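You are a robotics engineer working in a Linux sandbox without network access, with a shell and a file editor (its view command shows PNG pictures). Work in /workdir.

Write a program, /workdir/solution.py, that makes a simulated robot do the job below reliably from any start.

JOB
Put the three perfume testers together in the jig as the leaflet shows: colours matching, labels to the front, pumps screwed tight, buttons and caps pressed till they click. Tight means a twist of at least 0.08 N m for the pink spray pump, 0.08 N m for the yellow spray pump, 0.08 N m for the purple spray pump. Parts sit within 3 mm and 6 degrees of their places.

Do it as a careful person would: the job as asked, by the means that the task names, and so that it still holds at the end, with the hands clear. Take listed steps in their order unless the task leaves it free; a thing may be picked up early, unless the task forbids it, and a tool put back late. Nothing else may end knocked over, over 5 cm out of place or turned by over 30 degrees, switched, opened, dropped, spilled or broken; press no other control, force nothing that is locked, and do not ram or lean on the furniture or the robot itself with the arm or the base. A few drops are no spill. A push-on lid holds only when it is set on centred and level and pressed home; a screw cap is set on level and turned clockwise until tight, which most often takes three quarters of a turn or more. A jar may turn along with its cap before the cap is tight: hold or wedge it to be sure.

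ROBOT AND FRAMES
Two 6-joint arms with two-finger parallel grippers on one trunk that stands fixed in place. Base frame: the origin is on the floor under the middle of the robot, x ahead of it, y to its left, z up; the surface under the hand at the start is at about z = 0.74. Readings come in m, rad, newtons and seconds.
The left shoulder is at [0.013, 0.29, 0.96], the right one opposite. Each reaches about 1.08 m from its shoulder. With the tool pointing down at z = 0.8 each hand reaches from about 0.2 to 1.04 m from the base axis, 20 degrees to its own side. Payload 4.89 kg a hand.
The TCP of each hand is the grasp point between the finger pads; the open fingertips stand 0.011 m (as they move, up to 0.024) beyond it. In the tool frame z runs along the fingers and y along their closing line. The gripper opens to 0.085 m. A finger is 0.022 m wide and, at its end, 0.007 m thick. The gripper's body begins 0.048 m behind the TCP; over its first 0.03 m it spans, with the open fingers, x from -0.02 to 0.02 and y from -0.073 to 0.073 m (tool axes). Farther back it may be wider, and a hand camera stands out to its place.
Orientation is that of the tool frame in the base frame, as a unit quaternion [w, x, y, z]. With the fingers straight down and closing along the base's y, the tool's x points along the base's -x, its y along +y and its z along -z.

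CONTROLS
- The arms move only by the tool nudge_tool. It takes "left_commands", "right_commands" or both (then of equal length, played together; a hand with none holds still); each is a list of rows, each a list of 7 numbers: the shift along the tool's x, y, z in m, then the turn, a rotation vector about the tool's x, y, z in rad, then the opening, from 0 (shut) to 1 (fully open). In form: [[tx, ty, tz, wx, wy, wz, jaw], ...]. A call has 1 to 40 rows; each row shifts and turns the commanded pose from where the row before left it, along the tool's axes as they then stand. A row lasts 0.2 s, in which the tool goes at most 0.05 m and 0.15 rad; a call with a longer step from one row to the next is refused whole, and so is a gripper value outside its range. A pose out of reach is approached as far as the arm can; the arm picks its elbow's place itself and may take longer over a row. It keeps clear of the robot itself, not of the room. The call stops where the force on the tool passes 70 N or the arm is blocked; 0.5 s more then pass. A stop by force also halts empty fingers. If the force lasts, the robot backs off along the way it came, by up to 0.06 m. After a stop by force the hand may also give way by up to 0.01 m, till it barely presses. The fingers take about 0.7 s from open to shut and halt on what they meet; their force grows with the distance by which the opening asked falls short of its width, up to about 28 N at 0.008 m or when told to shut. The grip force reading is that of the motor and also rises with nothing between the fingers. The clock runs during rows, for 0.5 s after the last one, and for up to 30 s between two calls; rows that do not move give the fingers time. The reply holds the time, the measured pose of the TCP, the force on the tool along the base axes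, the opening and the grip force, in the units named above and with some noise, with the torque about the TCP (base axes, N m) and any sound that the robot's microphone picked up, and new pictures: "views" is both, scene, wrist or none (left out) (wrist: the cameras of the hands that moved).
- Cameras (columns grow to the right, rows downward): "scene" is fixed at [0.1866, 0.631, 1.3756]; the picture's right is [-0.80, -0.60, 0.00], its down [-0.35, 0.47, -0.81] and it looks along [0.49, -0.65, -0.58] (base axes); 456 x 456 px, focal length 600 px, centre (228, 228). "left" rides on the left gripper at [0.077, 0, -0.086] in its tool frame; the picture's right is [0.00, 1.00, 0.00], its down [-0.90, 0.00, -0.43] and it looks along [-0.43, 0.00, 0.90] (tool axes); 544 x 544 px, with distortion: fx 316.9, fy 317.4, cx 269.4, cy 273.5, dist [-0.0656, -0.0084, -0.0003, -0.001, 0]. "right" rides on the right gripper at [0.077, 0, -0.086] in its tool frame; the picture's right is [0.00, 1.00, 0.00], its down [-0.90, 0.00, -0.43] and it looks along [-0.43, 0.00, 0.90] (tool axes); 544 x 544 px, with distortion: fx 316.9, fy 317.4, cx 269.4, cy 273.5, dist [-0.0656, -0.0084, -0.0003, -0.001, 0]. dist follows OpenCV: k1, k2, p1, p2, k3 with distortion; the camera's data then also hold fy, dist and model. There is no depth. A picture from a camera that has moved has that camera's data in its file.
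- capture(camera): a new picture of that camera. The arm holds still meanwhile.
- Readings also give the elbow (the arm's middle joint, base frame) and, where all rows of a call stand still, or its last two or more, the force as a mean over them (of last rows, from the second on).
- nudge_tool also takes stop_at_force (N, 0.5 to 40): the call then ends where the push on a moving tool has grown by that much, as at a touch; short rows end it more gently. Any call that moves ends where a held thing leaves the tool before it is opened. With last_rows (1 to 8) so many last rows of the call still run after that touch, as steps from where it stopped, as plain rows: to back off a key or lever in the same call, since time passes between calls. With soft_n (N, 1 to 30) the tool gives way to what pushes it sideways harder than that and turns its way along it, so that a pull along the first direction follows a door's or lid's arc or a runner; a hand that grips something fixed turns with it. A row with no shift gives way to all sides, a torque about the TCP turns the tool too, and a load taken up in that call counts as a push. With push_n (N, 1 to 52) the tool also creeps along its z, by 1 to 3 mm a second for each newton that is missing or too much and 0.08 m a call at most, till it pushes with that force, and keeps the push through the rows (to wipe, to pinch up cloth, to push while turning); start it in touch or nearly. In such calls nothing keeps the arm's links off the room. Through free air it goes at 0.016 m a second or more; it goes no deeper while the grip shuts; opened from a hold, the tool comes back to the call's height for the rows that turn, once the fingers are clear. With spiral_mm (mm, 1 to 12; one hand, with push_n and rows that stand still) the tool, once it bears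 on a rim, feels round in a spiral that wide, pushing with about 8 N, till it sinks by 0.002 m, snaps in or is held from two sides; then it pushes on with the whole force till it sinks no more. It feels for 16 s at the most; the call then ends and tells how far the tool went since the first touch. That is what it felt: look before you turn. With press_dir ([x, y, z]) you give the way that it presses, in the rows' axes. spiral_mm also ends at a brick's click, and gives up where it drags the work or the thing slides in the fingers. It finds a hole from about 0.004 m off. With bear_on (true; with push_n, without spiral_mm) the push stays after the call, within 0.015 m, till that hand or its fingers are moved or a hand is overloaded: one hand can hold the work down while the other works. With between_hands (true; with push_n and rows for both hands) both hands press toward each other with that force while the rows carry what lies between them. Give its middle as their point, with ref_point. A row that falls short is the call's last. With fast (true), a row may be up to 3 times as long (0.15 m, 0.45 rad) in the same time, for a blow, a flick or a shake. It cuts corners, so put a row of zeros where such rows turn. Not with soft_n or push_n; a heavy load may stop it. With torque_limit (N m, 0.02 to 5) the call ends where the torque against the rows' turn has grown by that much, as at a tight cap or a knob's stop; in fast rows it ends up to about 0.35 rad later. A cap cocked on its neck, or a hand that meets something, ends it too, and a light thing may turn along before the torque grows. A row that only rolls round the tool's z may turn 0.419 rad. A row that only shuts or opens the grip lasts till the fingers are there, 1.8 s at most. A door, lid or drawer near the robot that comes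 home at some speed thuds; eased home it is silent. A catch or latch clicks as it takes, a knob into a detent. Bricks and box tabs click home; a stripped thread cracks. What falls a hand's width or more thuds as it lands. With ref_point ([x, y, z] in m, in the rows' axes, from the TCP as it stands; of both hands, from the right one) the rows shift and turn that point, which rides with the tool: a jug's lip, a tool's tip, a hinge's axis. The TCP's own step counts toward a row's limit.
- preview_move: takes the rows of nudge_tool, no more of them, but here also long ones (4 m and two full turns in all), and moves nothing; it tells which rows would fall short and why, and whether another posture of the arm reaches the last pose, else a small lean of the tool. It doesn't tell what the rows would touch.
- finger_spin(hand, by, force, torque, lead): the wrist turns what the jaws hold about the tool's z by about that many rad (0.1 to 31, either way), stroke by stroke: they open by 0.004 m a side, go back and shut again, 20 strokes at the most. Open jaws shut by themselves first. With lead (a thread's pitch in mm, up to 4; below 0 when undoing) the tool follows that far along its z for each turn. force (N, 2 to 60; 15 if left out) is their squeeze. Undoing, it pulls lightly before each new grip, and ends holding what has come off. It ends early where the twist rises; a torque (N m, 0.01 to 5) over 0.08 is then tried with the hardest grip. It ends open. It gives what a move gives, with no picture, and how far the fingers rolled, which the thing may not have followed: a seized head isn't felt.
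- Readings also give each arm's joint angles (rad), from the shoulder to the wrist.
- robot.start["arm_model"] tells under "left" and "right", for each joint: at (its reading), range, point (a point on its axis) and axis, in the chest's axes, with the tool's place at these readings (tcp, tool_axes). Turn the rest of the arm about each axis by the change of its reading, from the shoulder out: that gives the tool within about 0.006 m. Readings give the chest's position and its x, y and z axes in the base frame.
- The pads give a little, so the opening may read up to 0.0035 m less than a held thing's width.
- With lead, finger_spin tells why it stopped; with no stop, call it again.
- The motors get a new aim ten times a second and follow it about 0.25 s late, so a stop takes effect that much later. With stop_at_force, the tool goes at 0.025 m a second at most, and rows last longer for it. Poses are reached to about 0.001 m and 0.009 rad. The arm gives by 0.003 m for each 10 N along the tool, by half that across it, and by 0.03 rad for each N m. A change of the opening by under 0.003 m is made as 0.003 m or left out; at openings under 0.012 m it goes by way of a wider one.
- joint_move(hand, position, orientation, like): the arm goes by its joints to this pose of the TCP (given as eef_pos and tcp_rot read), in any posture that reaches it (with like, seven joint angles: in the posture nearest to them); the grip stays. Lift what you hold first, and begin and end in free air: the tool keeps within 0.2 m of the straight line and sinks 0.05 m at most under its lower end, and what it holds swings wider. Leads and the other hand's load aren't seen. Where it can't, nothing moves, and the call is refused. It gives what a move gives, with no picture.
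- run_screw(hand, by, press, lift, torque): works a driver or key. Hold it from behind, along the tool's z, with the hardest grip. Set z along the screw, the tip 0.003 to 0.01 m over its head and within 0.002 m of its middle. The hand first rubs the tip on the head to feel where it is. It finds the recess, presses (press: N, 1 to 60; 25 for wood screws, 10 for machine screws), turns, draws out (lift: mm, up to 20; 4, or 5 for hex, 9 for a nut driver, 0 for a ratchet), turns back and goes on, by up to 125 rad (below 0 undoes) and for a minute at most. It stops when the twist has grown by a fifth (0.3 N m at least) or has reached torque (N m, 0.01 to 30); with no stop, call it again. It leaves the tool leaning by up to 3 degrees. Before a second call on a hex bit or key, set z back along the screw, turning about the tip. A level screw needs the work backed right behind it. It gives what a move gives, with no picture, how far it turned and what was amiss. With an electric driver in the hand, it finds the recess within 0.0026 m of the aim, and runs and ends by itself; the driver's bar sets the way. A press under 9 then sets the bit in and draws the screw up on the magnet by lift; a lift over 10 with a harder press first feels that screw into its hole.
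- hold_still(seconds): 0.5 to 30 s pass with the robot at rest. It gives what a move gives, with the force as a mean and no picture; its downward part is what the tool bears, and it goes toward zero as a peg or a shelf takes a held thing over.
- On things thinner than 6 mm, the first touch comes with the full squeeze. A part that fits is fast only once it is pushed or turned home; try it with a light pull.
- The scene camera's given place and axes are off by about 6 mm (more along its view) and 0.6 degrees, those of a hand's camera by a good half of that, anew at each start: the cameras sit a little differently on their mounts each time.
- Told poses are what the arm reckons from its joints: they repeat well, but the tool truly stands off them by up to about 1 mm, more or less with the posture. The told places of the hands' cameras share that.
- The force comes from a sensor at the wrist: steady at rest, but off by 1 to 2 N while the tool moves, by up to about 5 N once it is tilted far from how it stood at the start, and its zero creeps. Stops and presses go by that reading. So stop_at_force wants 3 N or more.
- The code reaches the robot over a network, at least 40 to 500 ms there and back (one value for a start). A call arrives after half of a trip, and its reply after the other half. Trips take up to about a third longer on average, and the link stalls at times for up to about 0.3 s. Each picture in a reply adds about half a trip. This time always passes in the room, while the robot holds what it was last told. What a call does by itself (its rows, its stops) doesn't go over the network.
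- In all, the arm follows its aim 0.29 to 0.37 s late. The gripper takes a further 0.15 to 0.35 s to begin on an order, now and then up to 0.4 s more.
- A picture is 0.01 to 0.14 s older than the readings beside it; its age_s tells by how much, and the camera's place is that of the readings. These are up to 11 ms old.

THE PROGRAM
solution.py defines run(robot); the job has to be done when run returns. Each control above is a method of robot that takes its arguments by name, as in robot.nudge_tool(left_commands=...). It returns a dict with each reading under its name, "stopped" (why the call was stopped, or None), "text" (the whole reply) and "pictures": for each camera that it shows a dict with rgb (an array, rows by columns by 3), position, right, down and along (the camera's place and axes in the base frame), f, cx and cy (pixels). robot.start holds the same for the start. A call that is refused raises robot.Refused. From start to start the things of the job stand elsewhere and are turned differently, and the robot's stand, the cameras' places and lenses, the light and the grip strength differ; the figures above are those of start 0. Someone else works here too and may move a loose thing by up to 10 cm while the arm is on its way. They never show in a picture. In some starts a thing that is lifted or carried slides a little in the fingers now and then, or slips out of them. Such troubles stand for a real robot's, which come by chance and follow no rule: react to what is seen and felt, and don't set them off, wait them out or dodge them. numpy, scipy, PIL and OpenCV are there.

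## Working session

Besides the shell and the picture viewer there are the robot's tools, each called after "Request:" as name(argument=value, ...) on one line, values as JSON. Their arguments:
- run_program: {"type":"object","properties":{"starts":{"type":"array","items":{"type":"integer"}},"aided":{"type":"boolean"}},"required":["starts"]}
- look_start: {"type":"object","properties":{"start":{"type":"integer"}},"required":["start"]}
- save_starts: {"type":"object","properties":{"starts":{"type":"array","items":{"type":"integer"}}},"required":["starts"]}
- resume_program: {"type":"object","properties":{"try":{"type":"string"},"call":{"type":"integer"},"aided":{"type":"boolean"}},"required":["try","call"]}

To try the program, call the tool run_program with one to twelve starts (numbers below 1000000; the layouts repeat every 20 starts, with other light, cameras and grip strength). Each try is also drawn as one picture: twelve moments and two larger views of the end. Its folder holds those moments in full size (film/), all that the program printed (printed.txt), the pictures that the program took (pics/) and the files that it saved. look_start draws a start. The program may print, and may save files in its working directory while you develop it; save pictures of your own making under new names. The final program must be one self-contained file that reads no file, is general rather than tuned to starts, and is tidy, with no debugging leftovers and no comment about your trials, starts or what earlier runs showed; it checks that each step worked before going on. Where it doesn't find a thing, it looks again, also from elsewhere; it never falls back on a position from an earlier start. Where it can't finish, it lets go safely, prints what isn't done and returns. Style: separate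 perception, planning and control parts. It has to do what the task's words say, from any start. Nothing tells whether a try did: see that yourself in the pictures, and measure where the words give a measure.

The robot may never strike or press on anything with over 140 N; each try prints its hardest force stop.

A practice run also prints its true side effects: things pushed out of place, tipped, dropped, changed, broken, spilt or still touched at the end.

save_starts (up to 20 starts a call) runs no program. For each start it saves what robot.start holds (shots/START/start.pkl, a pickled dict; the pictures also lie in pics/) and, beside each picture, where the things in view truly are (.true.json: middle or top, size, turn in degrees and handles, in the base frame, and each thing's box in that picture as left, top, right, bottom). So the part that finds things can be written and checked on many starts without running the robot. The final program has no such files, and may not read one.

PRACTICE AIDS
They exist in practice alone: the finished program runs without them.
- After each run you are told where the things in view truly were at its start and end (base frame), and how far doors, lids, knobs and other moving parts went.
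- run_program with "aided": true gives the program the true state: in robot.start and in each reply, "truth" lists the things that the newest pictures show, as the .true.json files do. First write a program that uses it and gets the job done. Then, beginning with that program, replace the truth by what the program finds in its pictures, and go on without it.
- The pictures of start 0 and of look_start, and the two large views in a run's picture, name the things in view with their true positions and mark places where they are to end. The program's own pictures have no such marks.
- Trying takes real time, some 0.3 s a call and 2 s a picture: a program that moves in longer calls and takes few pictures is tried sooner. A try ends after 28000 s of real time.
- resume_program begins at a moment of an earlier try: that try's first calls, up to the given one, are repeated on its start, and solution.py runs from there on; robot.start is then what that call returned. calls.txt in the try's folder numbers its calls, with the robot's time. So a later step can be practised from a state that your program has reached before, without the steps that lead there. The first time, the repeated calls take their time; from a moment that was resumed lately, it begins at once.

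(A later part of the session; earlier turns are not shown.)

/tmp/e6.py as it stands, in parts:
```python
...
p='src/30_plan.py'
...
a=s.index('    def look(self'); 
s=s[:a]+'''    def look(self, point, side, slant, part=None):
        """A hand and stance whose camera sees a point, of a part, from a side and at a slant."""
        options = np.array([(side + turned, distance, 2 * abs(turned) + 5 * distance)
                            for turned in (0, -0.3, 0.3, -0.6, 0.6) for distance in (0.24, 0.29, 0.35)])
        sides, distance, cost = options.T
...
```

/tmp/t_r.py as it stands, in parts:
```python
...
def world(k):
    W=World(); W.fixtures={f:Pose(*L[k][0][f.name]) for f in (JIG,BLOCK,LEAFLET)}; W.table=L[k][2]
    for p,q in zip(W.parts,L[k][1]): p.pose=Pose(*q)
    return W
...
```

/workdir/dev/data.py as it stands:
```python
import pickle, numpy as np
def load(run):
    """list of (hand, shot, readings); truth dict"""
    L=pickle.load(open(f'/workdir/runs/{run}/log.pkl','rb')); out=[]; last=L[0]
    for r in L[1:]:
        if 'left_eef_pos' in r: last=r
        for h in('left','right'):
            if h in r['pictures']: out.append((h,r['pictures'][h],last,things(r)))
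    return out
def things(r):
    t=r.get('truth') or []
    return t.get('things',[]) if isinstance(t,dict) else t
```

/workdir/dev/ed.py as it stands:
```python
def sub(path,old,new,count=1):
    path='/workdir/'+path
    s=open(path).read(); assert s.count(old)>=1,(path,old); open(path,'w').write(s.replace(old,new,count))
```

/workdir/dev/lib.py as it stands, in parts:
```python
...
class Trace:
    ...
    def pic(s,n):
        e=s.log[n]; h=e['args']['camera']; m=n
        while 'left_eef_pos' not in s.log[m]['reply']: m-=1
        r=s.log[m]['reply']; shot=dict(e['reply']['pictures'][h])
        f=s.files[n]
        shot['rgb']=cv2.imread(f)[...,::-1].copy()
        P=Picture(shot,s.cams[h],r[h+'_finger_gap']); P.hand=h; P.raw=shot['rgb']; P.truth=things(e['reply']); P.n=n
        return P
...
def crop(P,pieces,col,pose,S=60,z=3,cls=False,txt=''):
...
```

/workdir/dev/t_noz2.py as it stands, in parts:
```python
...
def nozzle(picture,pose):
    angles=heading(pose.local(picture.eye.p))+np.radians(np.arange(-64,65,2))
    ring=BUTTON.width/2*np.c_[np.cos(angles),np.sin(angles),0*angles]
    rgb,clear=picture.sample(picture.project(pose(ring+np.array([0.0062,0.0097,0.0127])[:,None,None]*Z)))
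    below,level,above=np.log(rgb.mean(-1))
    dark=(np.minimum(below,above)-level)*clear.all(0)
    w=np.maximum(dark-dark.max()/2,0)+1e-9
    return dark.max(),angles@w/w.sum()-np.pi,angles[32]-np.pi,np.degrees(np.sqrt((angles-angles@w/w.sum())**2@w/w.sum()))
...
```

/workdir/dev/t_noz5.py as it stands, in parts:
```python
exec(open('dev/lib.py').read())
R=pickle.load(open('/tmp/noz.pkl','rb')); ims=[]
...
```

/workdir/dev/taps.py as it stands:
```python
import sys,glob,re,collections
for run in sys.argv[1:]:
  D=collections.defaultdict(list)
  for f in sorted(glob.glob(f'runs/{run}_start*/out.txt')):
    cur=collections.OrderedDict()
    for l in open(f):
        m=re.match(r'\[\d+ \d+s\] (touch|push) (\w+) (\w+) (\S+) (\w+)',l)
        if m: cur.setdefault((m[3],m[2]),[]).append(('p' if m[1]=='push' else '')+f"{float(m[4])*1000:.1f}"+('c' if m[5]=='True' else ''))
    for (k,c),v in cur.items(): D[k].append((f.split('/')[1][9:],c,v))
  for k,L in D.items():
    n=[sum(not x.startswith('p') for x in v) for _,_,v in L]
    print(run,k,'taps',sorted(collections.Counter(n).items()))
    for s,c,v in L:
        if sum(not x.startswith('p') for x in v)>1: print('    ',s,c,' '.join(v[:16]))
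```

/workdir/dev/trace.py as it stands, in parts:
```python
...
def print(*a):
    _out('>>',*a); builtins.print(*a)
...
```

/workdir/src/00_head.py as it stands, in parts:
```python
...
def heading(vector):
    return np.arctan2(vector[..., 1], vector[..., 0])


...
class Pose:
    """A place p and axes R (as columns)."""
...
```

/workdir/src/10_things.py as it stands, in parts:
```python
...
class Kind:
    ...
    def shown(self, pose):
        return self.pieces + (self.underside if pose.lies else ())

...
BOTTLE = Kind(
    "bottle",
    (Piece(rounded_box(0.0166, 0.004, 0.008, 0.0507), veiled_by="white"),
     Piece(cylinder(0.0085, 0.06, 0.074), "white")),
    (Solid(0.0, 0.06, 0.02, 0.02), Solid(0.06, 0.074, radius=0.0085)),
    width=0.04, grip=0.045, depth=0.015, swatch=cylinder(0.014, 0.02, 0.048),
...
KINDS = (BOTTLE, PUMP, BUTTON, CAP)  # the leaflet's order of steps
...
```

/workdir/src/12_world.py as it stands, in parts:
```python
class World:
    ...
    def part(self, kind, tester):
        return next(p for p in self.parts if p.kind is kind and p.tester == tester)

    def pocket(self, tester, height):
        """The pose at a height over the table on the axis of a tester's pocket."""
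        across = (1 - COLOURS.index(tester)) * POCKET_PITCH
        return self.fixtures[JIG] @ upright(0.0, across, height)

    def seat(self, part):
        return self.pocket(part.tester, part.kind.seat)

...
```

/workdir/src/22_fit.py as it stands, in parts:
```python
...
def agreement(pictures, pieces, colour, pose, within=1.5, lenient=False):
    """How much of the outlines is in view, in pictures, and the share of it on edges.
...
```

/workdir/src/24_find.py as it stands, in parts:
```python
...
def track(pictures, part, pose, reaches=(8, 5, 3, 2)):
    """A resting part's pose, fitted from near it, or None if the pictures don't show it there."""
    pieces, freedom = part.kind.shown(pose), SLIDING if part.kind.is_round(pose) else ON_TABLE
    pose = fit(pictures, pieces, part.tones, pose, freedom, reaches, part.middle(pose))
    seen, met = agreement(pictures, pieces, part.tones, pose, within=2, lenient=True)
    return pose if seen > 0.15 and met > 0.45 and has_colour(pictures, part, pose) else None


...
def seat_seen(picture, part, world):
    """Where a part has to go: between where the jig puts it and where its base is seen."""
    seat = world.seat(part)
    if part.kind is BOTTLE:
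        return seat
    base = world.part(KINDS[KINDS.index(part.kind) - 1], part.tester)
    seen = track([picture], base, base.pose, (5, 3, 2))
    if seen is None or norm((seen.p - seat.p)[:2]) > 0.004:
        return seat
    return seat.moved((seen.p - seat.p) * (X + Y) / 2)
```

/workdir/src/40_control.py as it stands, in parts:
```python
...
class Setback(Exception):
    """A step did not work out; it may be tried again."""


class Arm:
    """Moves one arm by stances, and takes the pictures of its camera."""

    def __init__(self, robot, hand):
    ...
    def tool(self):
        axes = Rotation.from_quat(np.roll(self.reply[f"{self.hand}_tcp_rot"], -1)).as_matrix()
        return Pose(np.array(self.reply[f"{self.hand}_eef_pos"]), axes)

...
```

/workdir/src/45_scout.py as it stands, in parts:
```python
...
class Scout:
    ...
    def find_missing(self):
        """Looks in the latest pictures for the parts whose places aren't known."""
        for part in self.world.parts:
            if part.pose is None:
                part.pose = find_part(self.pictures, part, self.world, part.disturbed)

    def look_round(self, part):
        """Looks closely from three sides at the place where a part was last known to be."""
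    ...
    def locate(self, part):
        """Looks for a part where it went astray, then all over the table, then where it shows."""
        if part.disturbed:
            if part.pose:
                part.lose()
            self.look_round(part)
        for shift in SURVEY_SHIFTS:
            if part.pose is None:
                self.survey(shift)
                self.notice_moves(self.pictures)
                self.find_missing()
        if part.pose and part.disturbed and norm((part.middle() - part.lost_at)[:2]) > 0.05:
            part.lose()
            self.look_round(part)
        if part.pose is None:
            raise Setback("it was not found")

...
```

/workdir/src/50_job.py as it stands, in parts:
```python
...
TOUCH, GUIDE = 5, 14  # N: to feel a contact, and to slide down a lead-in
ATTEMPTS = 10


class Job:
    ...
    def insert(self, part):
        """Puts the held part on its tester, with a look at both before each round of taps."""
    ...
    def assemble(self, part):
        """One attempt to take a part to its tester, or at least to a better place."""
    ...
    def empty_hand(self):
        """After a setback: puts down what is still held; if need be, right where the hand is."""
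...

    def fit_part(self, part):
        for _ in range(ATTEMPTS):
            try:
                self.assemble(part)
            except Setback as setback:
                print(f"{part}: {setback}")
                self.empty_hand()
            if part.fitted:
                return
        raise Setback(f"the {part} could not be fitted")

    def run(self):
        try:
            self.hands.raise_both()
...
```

View /workdir/runs/020_start104/film.png

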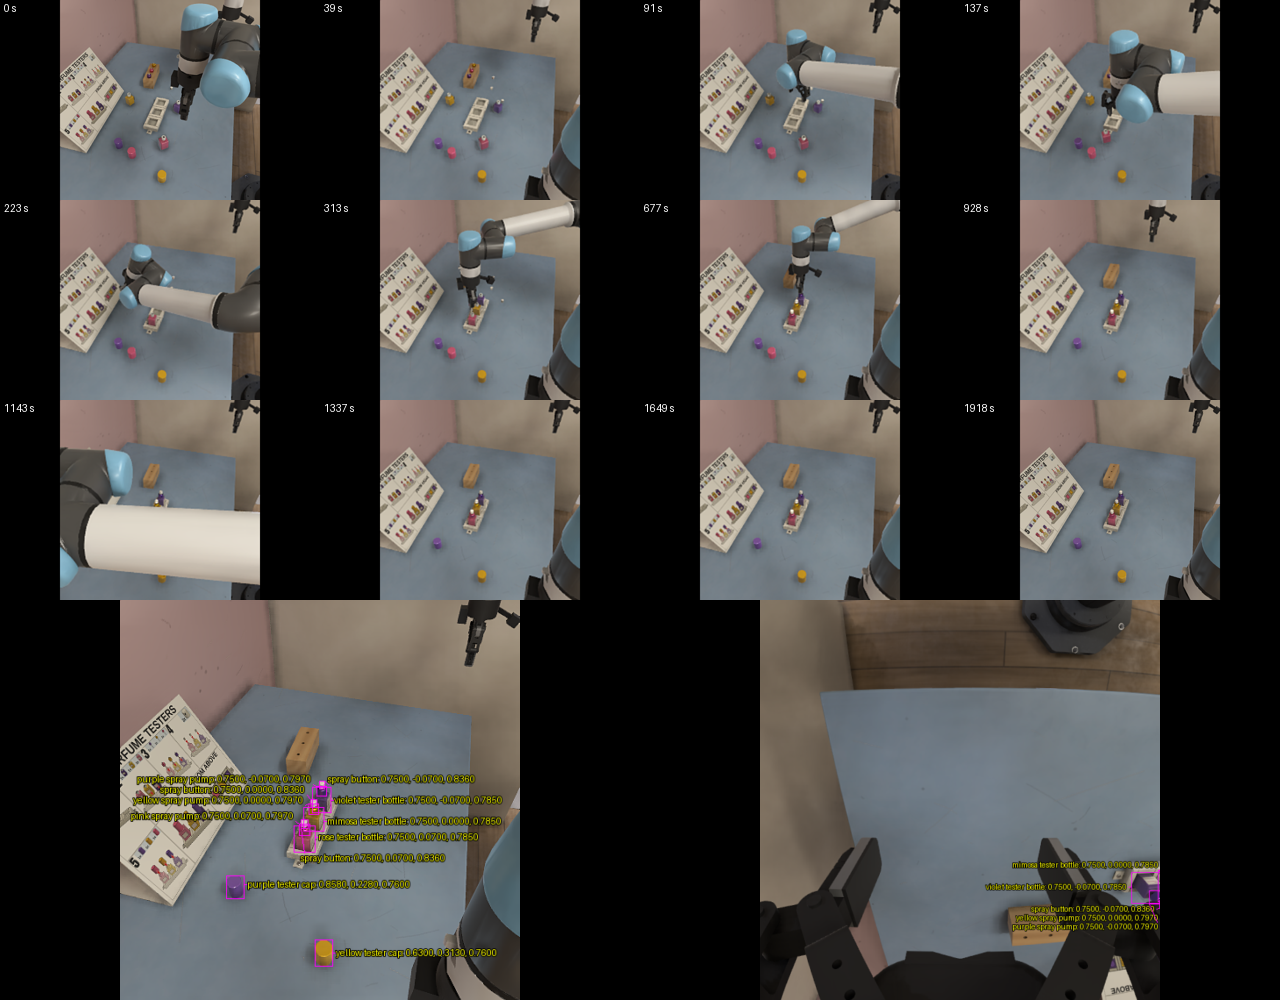

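```bash
cd /workdir; python3 - <<'EOF'
exec(open('dev/lib.py').read())
T=Trace('020_start104')
ns=[n for n in T.shots if n>=346][:12]
ims=[]
for n in ns:
    P=T.pic(n); im=cv2.resize(P.raw[...,::-1].copy(),(380,380),interpolation=cv2.INTER_AREA)
    t=[T.log[m]['reply'].get('time_s') for m in range(n-2,n) if T.log[m]['reply'].get('time_s')][-1]
    cv2.putText(im,f'{n} {t} {P.tool.p.round(2)} {np.degrees(heading(-P.tool.R[:,0])):.0f}',(3,14),0,.45,(0,255,255)); ims.append(im)
cv2.imwrite('v/a.png',np.vstack([np.hstack(ims[i:i+4]) for i in (0,4,8)]))
EOF
grep -h "left the tool\|slipped" runs/0*/out.txt | grep '>>' | wc -l; grep "left the tool" runs/01[2-9]*/out.txt runs/02*/out.txt | grep nudge | cut -c1-130
```

```text
83
runs/012_start13/out.txt:[83 189s]    ! nudge_tool stopped in row 6 (left hand): the held thing left the tool; the commanded pose 
runs/012_start19/out.txt:[64 137s]    ! nudge_tool stopped in row 5 (left hand): the held thing left the tool; the commanded pose 
runs/012_start4/out.txt:[58 118s]    ! nudge_tool stopped in row 6 (left hand): the held thing left the tool; the commanded pose i
runs/013_start2/out.txt:[88 154s]    ! nudge_tool stopped in row 8 (right hand): the held thing left the tool; the commanded pose 
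runs/017_start44/out.txt:[277 570s]    ! nudge_tool stopped in row 6 (right hand): the held thing left the tool; the commanded pos
runs/017_start48/out.txt:[132 173s]    ! nudge_tool stopped in row 6 (left hand): the held thing left the tool; the commanded pose
runs/018_start59/out.txt:[115 168s]    ! nudge_tool stopped in row 6 (right hand): the held thing left the tool; the commanded pos
runs/018_start63/out.txt:[111 157s]    ! nudge_tool stopped in row 6 (right hand): the held thing left the tool; the commanded pos
runs/019_start77/out.txt:[400 673s]    ! nudge_tool stopped in row 6 (left hand): the held thing left the tool; the commanded pose
runs/020_start104/out.txt:[348 711s]    ! nudge_tool stopped in row 7 (left hand): the held thing left the tool; the commanded pos
```

View /workdir/v/a.png

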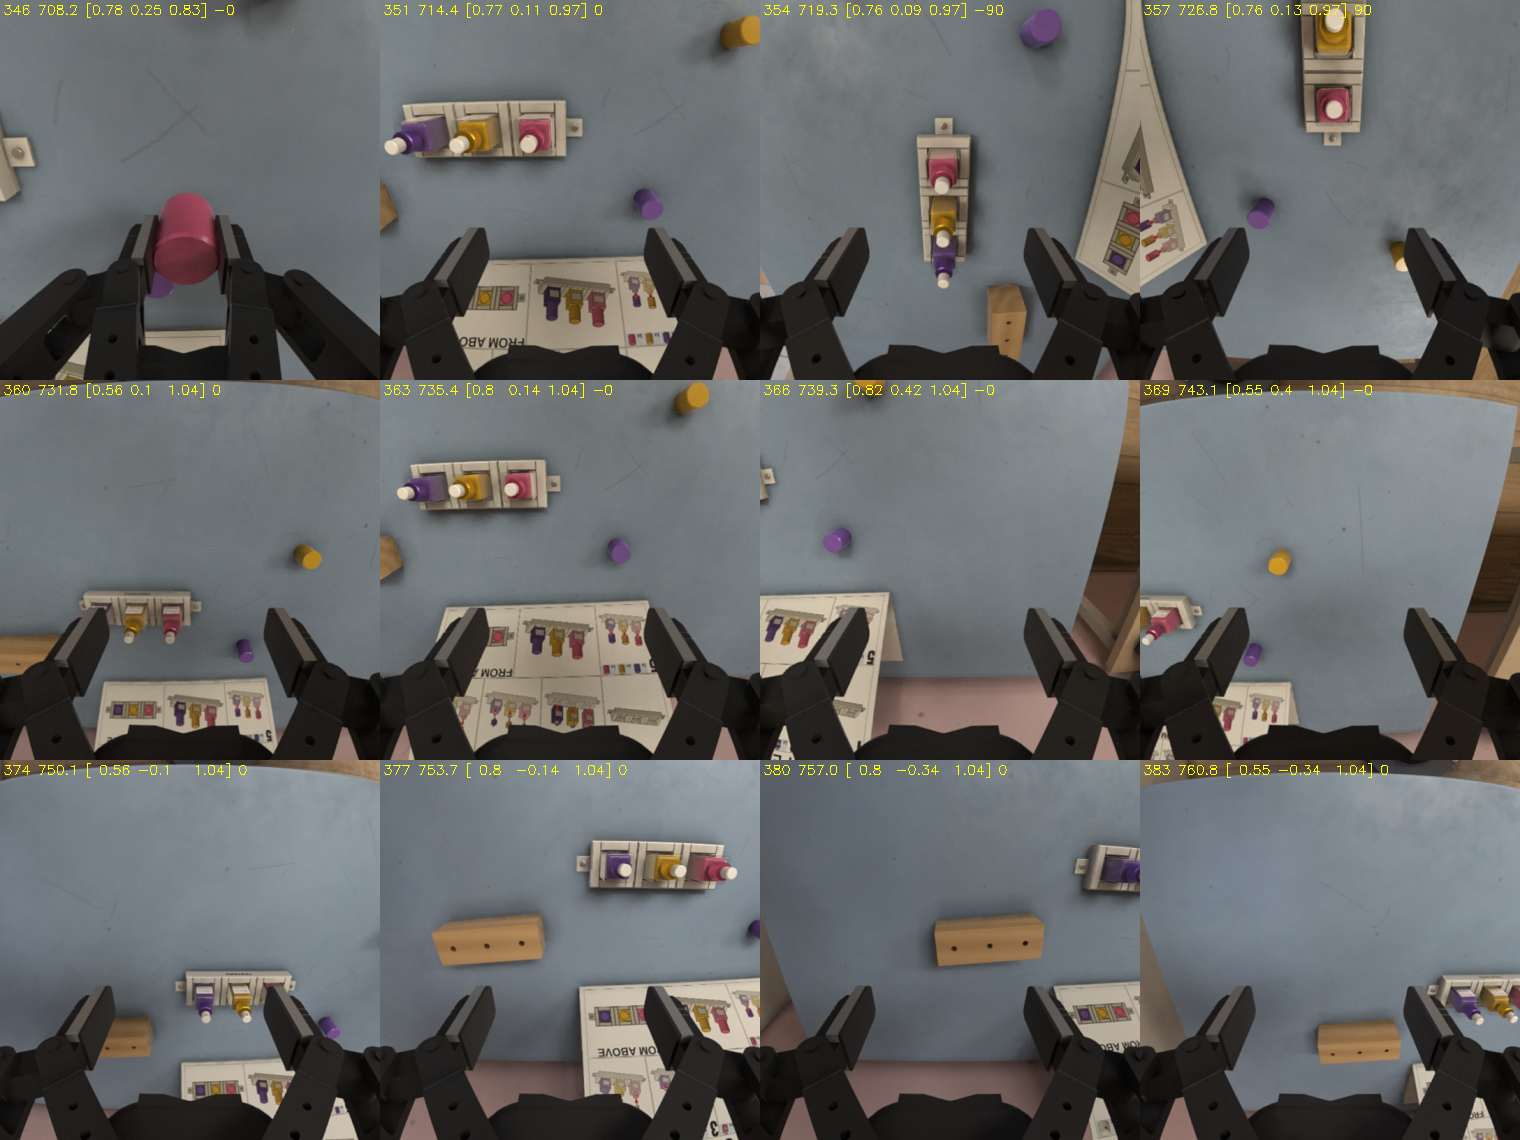

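```bash
cd /workdir; cp -r src src_old_020; python3 - <<'EOF'
import sys; sys.path.insert(0,'dev')
from ed import sub
sub('src/40_control.py','''    """A step did not work out; it may be tried again."""
''','''    """A step did not work out; it may be tried again."""


class Missing(Setback):
    """A part is nowhere to be seen."""
''')
sub('src/45_scout.py','raise Setback("it was not found")','raise Missing("it was not found")')
sub('src/12_world.py','''    def pocket(self, tester, height):
''','''    def base(self, part):
        """The part that this one goes on; None for a bottle."""
        step = KINDS.index(part.kind)
        return self.part(KINDS[step - 1], part.tester) if step else None

    def pocket(self, tester, height):
''')
sub('src/24_find.py','''    seat = world.seat(part)
    if part.kind is BOTTLE:
        return seat
    base = world.part(KINDS[KINDS.index(part.kind) - 1], part.tester)
    seen = track([picture], base, base.pose, (5, 3, 2))
''','''    seat, base = world.seat(part), world.base(part)
    seen = base and track([picture], base, base.pose, (5, 3, 2))
''')
sub('src/50_job.py','ATTEMPTS = 10\n','ATTEMPTS, SEARCHES = 10, 3  # for each part\n')
sub('src/50_job.py','''    def fit_part(self, part):
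        for _ in range(ATTEMPTS):
            try:
                self.assemble(part)
            except Setback as setback:
                print(f"{part}: {setback}")
                self.empty_hand()
            if part.fitted:
                return
        raise Setback(f"the {part} could not be fitted")
''','''    def fit_part(self, part):
        """Tries until a part is on its tester, or the attempts or the searches are used up."""
        searches = 0
        for _ in range(ATTEMPTS):
            try:
                self.assemble(part)
            except Setback as setback:
                print(f"{part}: {setback}")
                searches += isinstance(setback, Missing)
                self.empty_hand()
            if part.fitted or searches == SEARCHES:
                return
''')
sub('src/50_job.py','''            for part in self.world.parts:
                self.fit_part(part)
''','''            for part in self.world.parts:
                base = self.world.base(part)
                if base is None or base.fitted:
                    self.fit_part(part)
''')
EOF
./build.sh dev; python3 dev/taps.py 020 2>&1 | tail -15; grep -h "nozzle" runs/020_*/out.txt | awk '{print $NF}' | sort | uniq -c; for d in runs/020_*; do echo $d $(grep -c "nozzle.* 0.0 None" $d/out.txt) $(grep -h " spin " $d/out.txt | awk '{print $(NF-1), $NF}' | tr '\n' ' ') $(grep cpu $d/out.txt); done
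```

```text
1887 solution.py
020 bottle taps [(1, 36)]
020 pump taps [(1, 36)]
020 button taps [(1, 35), (3, 1)]
     100 purple 5.7 6.4 0.8c
020 cap taps [(1, 24), (2, 2), (3, 4), (4, 1), (10, 1), (21, 1)]
     100 purple 15.9 16.6 2.5 p1.3c
     101 yellow 14.6 1.3 p0.0c
     102 yellow 15.1 15.6 14.6 17.9 15.4 14.7 15.3 15.0 16.2 1.5 p0.4c
     103 pink 16.7 19.1 2.5 p1.1c
     103 purple 16.1 17.1 16.0 17.1 17.3 15.9 16.5 15.7 19.2 15.8 16.2 15.9 16.1 18.4 16.8 18.7
     106 purple 15.4 15.9 0.9 p-0.5c
     108 purple 14.6 14.3 p13.1 0.1c
     109 yellow 14.8 14.4 p-0.3c
     110 yellow 15.9 15.4 16.0 1.0 p-0.2c
     10 None
     37 truth
runs/020_start100 0 12.549 True 12.339 True 12.549 True [436 730s] cpu 13
runs/020_start101 0 12.671 True 12.497 True 12.497 True [435 855s] cpu 16
runs/020_start102 0 12.479 True 12.252 True 12.479 True [406 658s] cpu 11
runs/020_start103 0 12.339 True 12.497 True 12.497 True [522 878s] cpu 15
runs/020_start104 0 12.462 True 12.287 True 12.374 True [1185 1918s] cpu 21
runs/020_start105 0 12.549 True 12.549 True 12.374 True [435 705s] cpu 13
runs/020_start106 0 12.619 True 12.444 True 12.531 True [427 737s] cpu 13
runs/020_start107 0 12.462 True 12.462 True 12.636 True [390 697s] cpu 12
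runs/020_start108 0 12.531 True 12.427 True 12.339 True [424 775s] cpu 13
runs/020_start109 0 12.741 True 12.566 True 12.357 True [441 796s] cpu 15
runs/020_start110 0 12.339 True 12.549 True 12.531 True [418 731s] cpu 13
runs/020_start111 0 12.514 True 12.339 True 12.514 True [408 715s] cpu 13
```

```bash
cd /workdir; grep -A26 "grasp yellow cap" runs/020_start102/out.txt | cut -c1-170; grep -A42 "grasp purple cap" runs/020_start103/out.txt | cut -c1-170; cat dev/taps.py
```

```text
[338 578s] grasp yellow cap left [ 0.717   0.3668  0.7769 -0.      0.    ] 0.053 True
[341 581s] hover yellow cap no truth
[343 582s] hover yellow cap no truth
[347 587s] last yellow cap no truth
[349 589s] shut yellow cap [[ 0.3  0.4 36.4] -0.2 no truth]
[351 591s] held yellow cap [[ 0.3  0.5 36.4] -0.2 no truth] False
[354 595s] held yellow cap [[ 0.3  0.4 36.4] -0.2 no truth] False
[354 595s] sight yellow cap [-0.0003  0.0004  0.    ]
[356 598s] touch yellow cap 0.0151 False
[358 601s] touch yellow cap 0.0156 False
[360 603s] touch yellow cap 0.0146 False
[362 606s] touch yellow cap 0.0179 False
[364 608s] touch yellow cap 0.0154 False
[367 610s] held yellow cap [[ 0.3  0.5 36.4] -0.2 no truth] False
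[367 610s] sight yellow cap [-0.0001  0.0003  0.    ]
[370 614s] touch yellow cap 0.0147 False
[372 616s] touch yellow cap 0.0153 False
[374 619s] touch yellow cap 0.015 False
[376 621s] touch yellow cap 0.0162 False
[378 624s] touch yellow cap 0.0015 False
[379 626s] push yellow cap 0.0004 True
[382 629s] done yellow cap no truth
[382 629s] grasp purple cap left [0.6702 0.1641 0.7769 0.2618 0.    ] 0.053 True
[385 632s] hover purple cap no truth
[387 634s] hover purple cap no truth
[391 638s] last purple cap no truth
[393 640s] shut purple cap [[-0.2  0.4 36.5] 0.2 no truth]
[410 729s] grasp purple cap left [ 0.7354  0.2555  0.7674 -0.1091  0.    ] 0.053 False
[413 732s] hover purple cap no truth
[415 733s] hover purple cap no truth
[419 738s] last purple cap no truth
[421 740s] shut purple cap [[26.5 -0.1 11.1] -90.1 no truth]
[423 742s] held purple cap [[26.5 -0.1 11.1] -90.1 no truth] False
[426 746s] held purple cap [[26.5 -0.1 11.1] -90.1 no truth] False
[440 767s] refound purple cap no truth
[446 783s] relief purple cap [np.float64(1.0229583525657655), np.float64(0.1308554172515869)]
[446 783s] grasp purple cap left [0.7284 0.3184 0.7685 0.5245 0.79  ] 0.053 True
[449 786s] hover purple cap no truth
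[451 788s] hover purple cap no truth
[455 793s] last purple cap no truth
[457 794s] shut purple cap [[16.4  0.  33. ] -44.8 no truth]
[459 796s] held purple cap [[16.4  0.2 33. ] -44.8 no truth] False
[462 801s] held purple cap [[16.4  0.1 33. ] -44.8 no truth] False
[462 801s] sight purple cap [ 0.0006 -0.      0.    ]
[464 805s] touch purple cap 0.0161 False
[466 807s] touch purple cap 0.0171 False
[468 810s] touch purple cap 0.016 False
[470 812s] touch purple cap 0.0171 False
[472 815s] touch purple cap 0.0173 False
[475 817s] held purple cap [[16.4  0.1 33. ] -44.8 no truth] False
[475 817s] sight purple cap [0.0006 0.0002 0.    ]
[480 824s] touch purple cap 0.0159 False
[482 826s] touch purple cap 0.0165 False
[484 829s] touch purple cap 0.0157 False
[486 831s] touch purple cap 0.0192 False
[488 834s] touch purple cap 0.0158 False
[491 836s] held purple cap [[16.4  0.  33. ] -44.8 no truth] False
[491 836s] sight purple cap [0.0006 0.0002 0.    ]
[493 839s] touch purple cap 0.0162 False
[495 842s] touch purple cap 0.0159 False
[497 845s] touch purple cap 0.0161 False
[499 847s] touch purple cap 0.0184 False
[501 850s] touch purple cap 0.0168 False
[503 852s] touch purple cap 0.0187 False
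[505 855s] touch purple cap 0.0165 False
[507 858s] touch purple cap 0.0159 False
[509 860s] touch purple cap 0.019 False
[512 862s] held purple cap [[16.4 -0.  33. ] -44.8 no truth] False
[512 862s] sight purple cap [ 0.0003 -0.0003  0.    ]
[514 866s] touch purple cap 0.016 False
[516 869s] touch purple cap 0.0023 False
[517 870s] push purple cap 0.0013 True
[520 874s] done purple cap no truth
[522 878s] >> All three testers are together.
[522 878s] cpu 15
import sys,glob,re,collections
for run in sys.argv[1:]:
  D=collections.defaultdict(list)
  for f in sorted(glob.glob(f'runs/{run}_start*/out.txt')):
    cur=collections.OrderedDict()
    for l in open(f):
        m=re.match(r'\[\d+ \d+s\] (touch|push) (\w+) (\w+) (\S+) (\w+)',l)
        if m: cur.setdefault((m[3],m[2]),[]).append(('p' if m[1]=='push' else '')+f"{float(m[4])*1000:.1f}"+('c' if m[5]=='True' else ''))
    for (k,c),v in cur.items(): D[k].append((f.split('/')[1][9:],c,v))
  for k,L in D.items():
    n=[sum(not x.startswith('p') for x in v) for _,_,v in L]
    print(run,k,'taps',sorted(collections.Counter(n).items()))
    for s,c,v in L:
        if sum(not x.startswith('p') for x in v)>1: print('    ',s,c,' '.join(v[:16]))
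```

Request:
run_program(starts=[104,124,144,164], aided=true)

```text
start 104: the program ran to its end; ended at 742 s after 373 calls; force stops 0; side effects: none; picture: runs/021_start104/film.png
truly, at the start (base frame, m): rose tester bottle middle [0.664, 0.173, 0.777], turned 41.0 degrees; mimosa tester bottle middle [0.914, -0.035, 0.777], turned -24.0 degrees; violet tester bottle middle [0.654, -0.054, 0.777], turned 67.0 degrees; pink spray pump middle [0.871, -0.274, 0.79], turned -85.0 degrees; spray button middle [0.645, -0.134, 0.747], turned -94.0 degrees; pink tester cap middle [0.78, 0.253, 0.76], turned -90.0 degrees; yellow spray pump middle [0.876, -0.332, 0.79], turned -85.0 degrees; spray button middle [0.73, -0.22, 0.747], turned -118.0 degrees; yellow tester cap middle [0.63, 0.313, 0.76], turned -111.0 degrees; purple spray pump middle [0.866, -0.216, 0.79], turned -85.0 degrees; spray button middle [0.746, -0.325, 0.747], turned -102.0 degrees; purple tester cap middle [0.854, 0.226, 0.76], turned -120.0 degrees
truly, at the end (base frame, m): rose tester bottle middle [0.75, 0.07, 0.785], turned -89.0 degrees; mimosa tester bottle middle [0.75, 0.0, 0.785], turned -90.0 degrees; violet tester bottle middle [0.75, -0.07, 0.785], turned -90.0 degrees; pink tester cap middle [0.75, 0.07, 0.83], turned -106.0 degrees; yellow tester cap middle [0.75, 0.0, 0.83], turned -120.0 degrees; purple tester cap middle [0.75, -0.07, 0.829], turned -149.0 degrees
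All three testers are together.

start 124: the program ran to its end; ended at 705 s after 369 calls; force stops 0; side effects: none; picture: runs/021_start124/film.png
truly, at the start (base frame, m): rose tester bottle middle [0.664, 0.174, 0.777], turned 41.0 degrees; mimosa tester bottle middle [0.914, -0.034, 0.777], turned -24.0 degrees; violet tester bottle middle [0.654, -0.054, 0.777], turned 67.0 degrees; pink spray pump middle [0.871, -0.274, 0.79], turned -85.0 degrees; spray button middle [0.645, -0.133, 0.747], turned -94.0 degrees; pink tester cap middle [0.779, 0.253, 0.76], turned -90.0 degrees; yellow spray pump middle [0.876, -0.331, 0.79], turned -85.0 degrees; spray button middle [0.73, -0.22, 0.747], turned -118.0 degrees; yellow tester cap middle [0.63, 0.313, 0.76], turned -111.0 degrees; purple spray pump middle [0.866, -0.216, 0.79], turned -85.0 degrees; spray button middle [0.746, -0.325, 0.747], turned -102.0 degrees; purple tester cap middle [0.854, 0.226, 0.76], turned -120.0 degrees; pump block middle [0.871, -0.274, 0.771], turned -85.0 degrees
truly, at the end (base frame, m): rose tester bottle middle [0.75, 0.07, 0.785], turned -89.0 degrees; mimosa tester bottle middle [0.75, 0.0, 0.785], turned -90.0 degrees; violet tester bottle middle [0.75, -0.07, 0.785], turned -90.0 degrees; pink tester cap middle [0.75, 0.07, 0.83], turned -106.0 degrees; yellow tester cap middle [0.75, 0.0, 0.83], turned -126.0 degrees; purple tester cap middle [0.75, -0.07, 0.83], turned -150.0 degrees
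All three testers are together.

start 144: the program ran to its end; ended at 1146 s after 641 calls; force stops 0; side effects: none; picture: runs/021_start144/film.png
truly, at the start (base frame, m): rose tester bottle middle [0.664, 0.174, 0.777], turned 41.0 degrees; mimosa tester bottle middle [0.914, -0.034, 0.777], turned -24.0 degrees; violet tester bottle middle [0.654, -0.054, 0.777], turned 67.0 degrees; pink spray pump middle [0.871, -0.274, 0.79], turned -85.0 degrees; spray button middle [0.645, -0.133, 0.747], turned -94.0 degrees; pink tester cap middle [0.779, 0.253, 0.76], turned -90.0 degrees; yellow spray pump middle [0.876, -0.331, 0.79], turned -85.0 degrees; spray button middle [0.73, -0.22, 0.747], turned -118.0 degrees; yellow tester cap middle [0.63, 0.313, 0.76], turned -111.0 degrees; purple spray pump middle [0.866, -0.216, 0.79], turned -85.0 degrees; spray button middle [0.746, -0.325, 0.747], turned -102.0 degrees; purple tester cap middle [0.854, 0.226, 0.76], turned -120.0 degrees; pump block middle [0.871, -0.274, 0.771], turned -85.0 degrees
truly, at the end (base frame, m): rose tester bottle middle [0.75, 0.07, 0.785], turned -89.0 degrees; mimosa tester bottle middle [0.75, -0.011, 0.781], turned -90.0 degrees; violet tester bottle middle [0.75, -0.07, 0.785], turned -90.0 degrees; pink tester cap middle [0.75, 0.07, 0.83], turned -106.0 degrees; yellow spray pump middle [0.739, 0.043, 0.791], turned -99.0 degrees; spray button middle [0.73, -0.22, 0.747], turned -118.0 degrees; yellow tester cap middle [0.63, 0.313, 0.76], turned -111.0 degrees; purple tester cap middle [0.75, -0.07, 0.83], turned -150.0 degrees
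pump of the yellow tester: it would not go in
  it can't be placed as it is held
  it can't be placed as it is held
pump of the yellow tester: it is not where it was
pump of the yellow tester: it is not where it was
pump of the yellow tester: it is not where it was
pump of the yellow tester: it is not where it was
pump of the yellow tester: it is not where it was
pump of the yellow tester: it is not where it was
pump of the yellow tester: it is not where it was
pump of the yellow tester: it is not where it was
pump of the yellow tester: it is not where it was
Not done: pump of the yellow tester, button of the yellow tester, cap of the yellow tester

start 164: the program ran to its end; ended at 701 s after 397 calls; force stops 0; side effects: none; picture: runs/021_start164/film.png
truly, at the start (base frame, m): rose tester bottle middle [0.664, 0.173, 0.777], turned 41.0 degrees; mimosa tester bottle middle [0.914, -0.035, 0.777], turned -24.0 degrees; violet tester bottle middle [0.654, -0.054, 0.777], turned 67.0 degrees; pink spray pump middle [0.871, -0.274, 0.79], turned -85.0 degrees; spray button middle [0.645, -0.134, 0.747], turned -94.0 degrees; pink tester cap middle [0.78, 0.253, 0.76], turned -90.0 degrees; yellow spray pump middle [0.876, -0.332, 0.79], turned -85.0 degrees; spray button middle [0.73, -0.22, 0.747], turned -118.0 degrees; yellow tester cap middle [0.63, 0.313, 0.76], turned -111.0 degrees; purple spray pump middle [0.866, -0.216, 0.79], turned -85.0 degrees; spray button middle [0.746, -0.325, 0.747], turned -102.0 degrees; purple tester cap middle [0.854, 0.226, 0.76], turned -120.0 degrees; pump block middle [0.871, -0.274, 0.771], turned -85.0 degrees
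truly, at the end (base frame, m): rose tester bottle middle [0.75, 0.07, 0.785], turned -89.0 degrees; mimosa tester bottle middle [0.75, 0.0, 0.785], turned -90.0 degrees; violet tester bottle middle [0.75, -0.07, 0.785], turned -89.0 degrees; pink tester cap middle [0.75, 0.07, 0.83], turned -105.0 degrees; yellow tester cap middle [0.75, 0.0, 0.83], turned -126.0 degrees; purple tester cap middle [0.75, -0.07, 0.83], turned -149.0 degrees
bottle of the yellow tester: it is not where it was
All three testers are together.
```

```bash
cd /workdir; sed -n '/grasp yellow bottle/,/grasp purple bottle/p' runs/021_start144/out.txt | cut -c1-200; sed -n '/grasp yellow pump/,/would not go in/p' runs/021_start144/out.txt | cut -c1-200 | head -30
```

```text
[100 162s] grasp yellow bottle left [ 0.911  -0.0333  0.7928 -0.4003 -0.44  ] 0.06 True
[103 166s] hover yellow bottle err [-0.8 -0.1  0. ] tilt 0/0 dyaw 0
[105 168s] hover yellow bottle err [-1.1  0.1  0. ] tilt 0/0 dyaw 0
[109 174s] last yellow bottle err [-1.4  0.2  0. ] tilt 0/0 dyaw -0
[111 176s] shut yellow bottle [[20.  -0.  48.5] -25.4 err [-1.4  0.3  0. ] tilt 0/0 dyaw -0]
[113 179s] held yellow bottle [[15.6 -1.4 60.6] -26.9 err [ 6.9 -4.7 -8.7] tilt 2/0 dyaw -0] True
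[116 184s] held yellow bottle [[15.6 -1.7 60.6] -26.9 err [-1.3 -9.8 -9.5] tilt 0/1 dyaw -0] False
[116 184s] sight yellow bottle [0. 0. 0.]
[118 188s] touch yellow bottle 0.0079 False
[119 190s] push yellow bottle 0.0058 False
[122 194s] done yellow bottle err [ 0.  11.1  4. ] tilt 0/67 dyaw 0
[162 251s] front yellow bottle [0.0939 0.     0.     0.    ]
[162 251s] grasp purple bottle right [ 0.6542 -0.0538  0.792   1.1855  0.    ] 0.06 True
[214 393s] grasp yellow pump right [ 0.877  -0.3311  0.8285 -0.      0.    ] 0.045 True
[217 398s] hover yellow pump err [ 0.3 -0.9  0. ] tilt 0/0
[219 400s] hover yellow pump err [ 0.5 -0.8  0. ] tilt 0/0
[223 406s] last yellow pump err [ 0.2 -0.9  0. ] tilt 0/0
[225 408s] shut yellow pump [[ 0.  -0.3 26.2] -0.1 err [ 0.2 -0.8 -0.1] tilt 0/0]
[227 411s] held yellow pump [[ 0.  -0.3 26.2] -0.1 err [ 0.2 -1.1  0. ] tilt 0/0] False
[230 416s] held yellow pump [[ 0.  -0.3 26.2] -0.1 err [ 0.1 -0.8 -0.3] tilt 0/0] False
[230 416s] sight yellow pump [0. 0. 0.]
[238 428s] touch yellow pump 0.039 False
[240 431s] touch yellow pump 0.0384 False
[242 434s] touch yellow pump 0.0388 False
[244 437s] touch yellow pump 0.0397 False
[246 440s] touch yellow pump 0.038 False
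[249 442s] held yellow pump [[ 0.  -0.2 26.2] -0.1 err [ 0.4 -0.5 -0.5] tilt 0/2] False
[249 442s] sight yellow pump [0. 0. 0.]
[251 447s] touch yellow pump 0.0388 False
[253 450s] touch yellow pump 0.0382 False
[255 453s] touch yellow pump 0.0396 False
[257 456s] touch yellow pump 0.0392 False
[259 459s] touch yellow pump 0.0383 False
[262 461s] held yellow pump [[ 0.  -0.2 26.2] -0.1 err [ 2.  -0.4 -1. ] tilt 0/4] False
[262 461s] sight yellow pump [0. 0. 0.]
[265 467s] touch yellow pump 0.0389 False
[267 470s] touch yellow pump 0.0386 False
[269 473s] touch yellow pump 0.0395 False
[271 476s] touch yellow pump 0.0384 False
[273 479s] touch yellow pump 0.0391 False
[275 482s] touch yellow pump 0.0391 False
[277 485s] touch yellow pump 0.0373 False
[279 488s] touch yellow pump 0.0395 False
```

View /workdir/runs/021_start144/film.png

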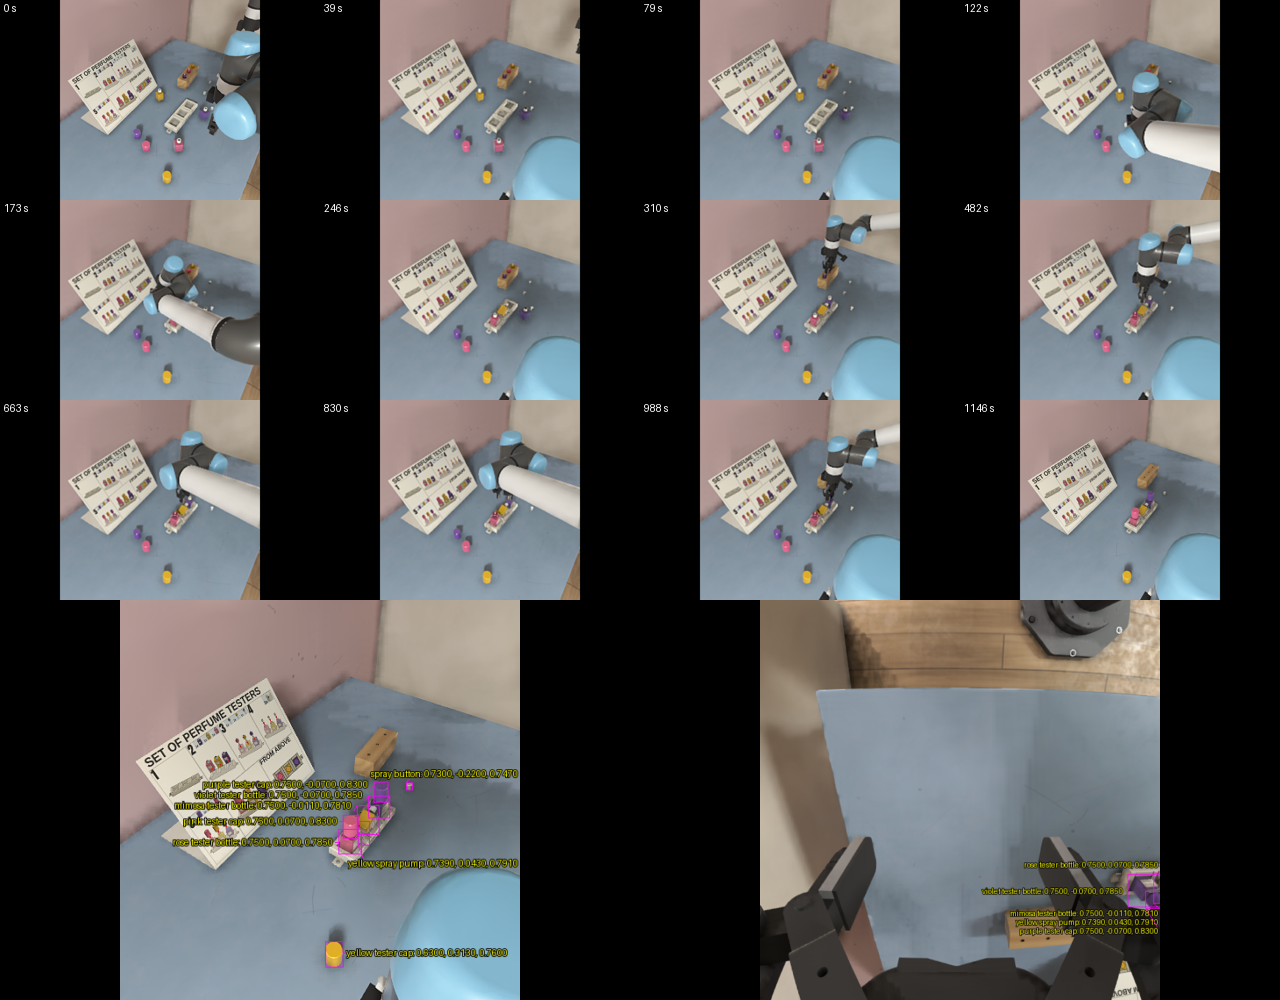

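```bash
cd /workdir; cat dev/t_inhand.py; python3 - <<'EOF'
exec(open('dev/lib.py').read())
T=Trace('021_start144'); W=T.world(); part=W.part(BOTTLE,'yellow')
ims=[]
for nt in T.notes:
    if nt[1] in('was','held') and nt[0] in(113,116):
        P=T.pic(nt[0]); pose=P.tool@Pose(*nt[5][0])
        pieces=BOTTLE.shown(pose)
        print(nt[:2],agreement([P],pieces,part.tones,pose,lenient=True))
        ims.append(crop(P,pieces,part.tones,pose,S=95,z=2,txt=f'{nt[0]} {nt[1]}'))
        if nt[1]=='was': ims.append(crop(P,pieces,part.tones,pose,S=95,z=2,cls=True))
row2=[]
for n in (122,125,128,131,162):
    if n in T.files:
        P=T.pic(n); row2.append(crop(P,BOTTLE.pieces,part.tones,W.seat(part),S=95,z=2,txt=str(n)))
ims+= (row2+[ims[0]*0]*6)[:6]
cv2.imwrite('v/a.png',np.vstack([np.hstack(ims[i:i+3]) for i in (0,3,6,9)]))
EOF
```

```text
exec(open('dev/lib.py').read())
from t_slides import true_of, mid
import collections
CACHE='/tmp/holds.pkl'
if not os.path.exists(CACHE) or 'new' in sys.argv:
    cases=[]
    for run in sorted(os.path.basename(os.path.dirname(f)) for f in glob.glob('/workdir/runs/01[2-9]_*/trace.pkl')+glob.glob('/workdir/runs/02?_*/trace.pkl')):
        T=Trace(run); ok=False
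        for nt in T.notes:
            if nt[1] not in('shut','was','held'): continue
            kind=KIND[nt[2]]; part=Part(kind,nt[3]); e=T.log[nt[0]]
            if e['call']!='capture': continue
            tool=told_pose(e['reply']['pictures'][e['args']['camera']])@T.cams[e['args']['camera']].mount.inverse()
            hold=Pose(*nt[5][0]); c=(tool@hold)(mid(kind)); t=true_of(kind,part.colour,things(e['reply']),c)
            if t is None: continue
            d=np.array(t['centre'])-c; tl=np.degrees(np.arccos(np.clip((tool@hold).axis[2],-1,1)))-t['tilt']
            if nt[1]=='shut': ok=True
            elif nt[1]=='held': ok=ok and norm(d)<0.0035 and abs(tl)<4
            elif ok: cases.append((run,nt[0],nt[2],nt[3],hold.p,hold.R,t,norm(d)>0.0035 or abs(tl)>2.5))
    pickle.dump(cases,open(CACHE,'wb'))
cases=pickle.load(open(CACHE,'rb')); print(len(cases),sum(c[-1] for c in cases))
def variants(picture,part,hold):
    pose,(x,y,z)=picture.tool@hold,picture.tool.R.T
    pieces,pads=part.kind.shown(pose),pose(part.kind.grip*Z)
    def score(c):
        seen,met=agreement([picture],pieces,part.tones,c,within=1.5,lenient=True); return met*seen/(seen+.05)
    steady=fit([picture],pieces,part.tones,pose,motions([0.001*y],[0.01*pose.axis]),(3,2))
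    if score(steady)>.57: return [(score(steady),steady)]*3
    sink=motions([0.0005*x,0.001*y,0.004*Z],[0.015*y])
    sunk=max((fit([picture],pieces,part.tones,steady.moved(-d*Z),sink,(6,3,2),pads) for d in (0,.004,.008,.012,-.004)),key=score)
    sliding=motions([0.0015*x,0.001*y,0.004*z],[0.1*y])
    starts=[steady.moved(s*z) for s in (0.0,-0.004,0.004)]+[steady.turned_about(pads,s*y) for s in 0.15*np.r_[-4:0,1:5]]
    moved=max((fit([picture],pieces,part.tones,s,sliding,(6,3,2),pads) for s in starts),key=score)
    return [(score(p),p) for p in (steady,sunk,moved)]
TT={}
for run,n,k,col,p,R,t,real in cases:
    if run not in TT: TT={run:Trace(run)}
    P=TT[run].pic(n); part=Part(KIND[k],col); V=variants(P,part,Pose(p,R))
    if real or V[0][0]<.57*max(V[1][0],V[2][0]):
        o=[f"{s:.2f} e{norm(q(mid(part.kind))-t['centre'])*1000:4.1f} t{np.degrees(np.arccos(np.clip(q.axis[2],-1,1)))-t['tilt']:4.0f}" for s,q in V]
        print(run,n,k,col,'REAL' if real else '    ',t['tilt'],' | '.join(o))
(113, 'was') (np.float64(0.6131386861313869), np.float64(0.3845667299177735))
(113, 'held') (np.float64(0.6290322580645161), np.float64(0.7960652591170825))
(116, 'was') (np.float64(0.6607142857142857), np.float64(0.6811434854315558))
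(116, 'held') (np.float64(0.6607142857142857), np.float64(0.6880886426592798))
```

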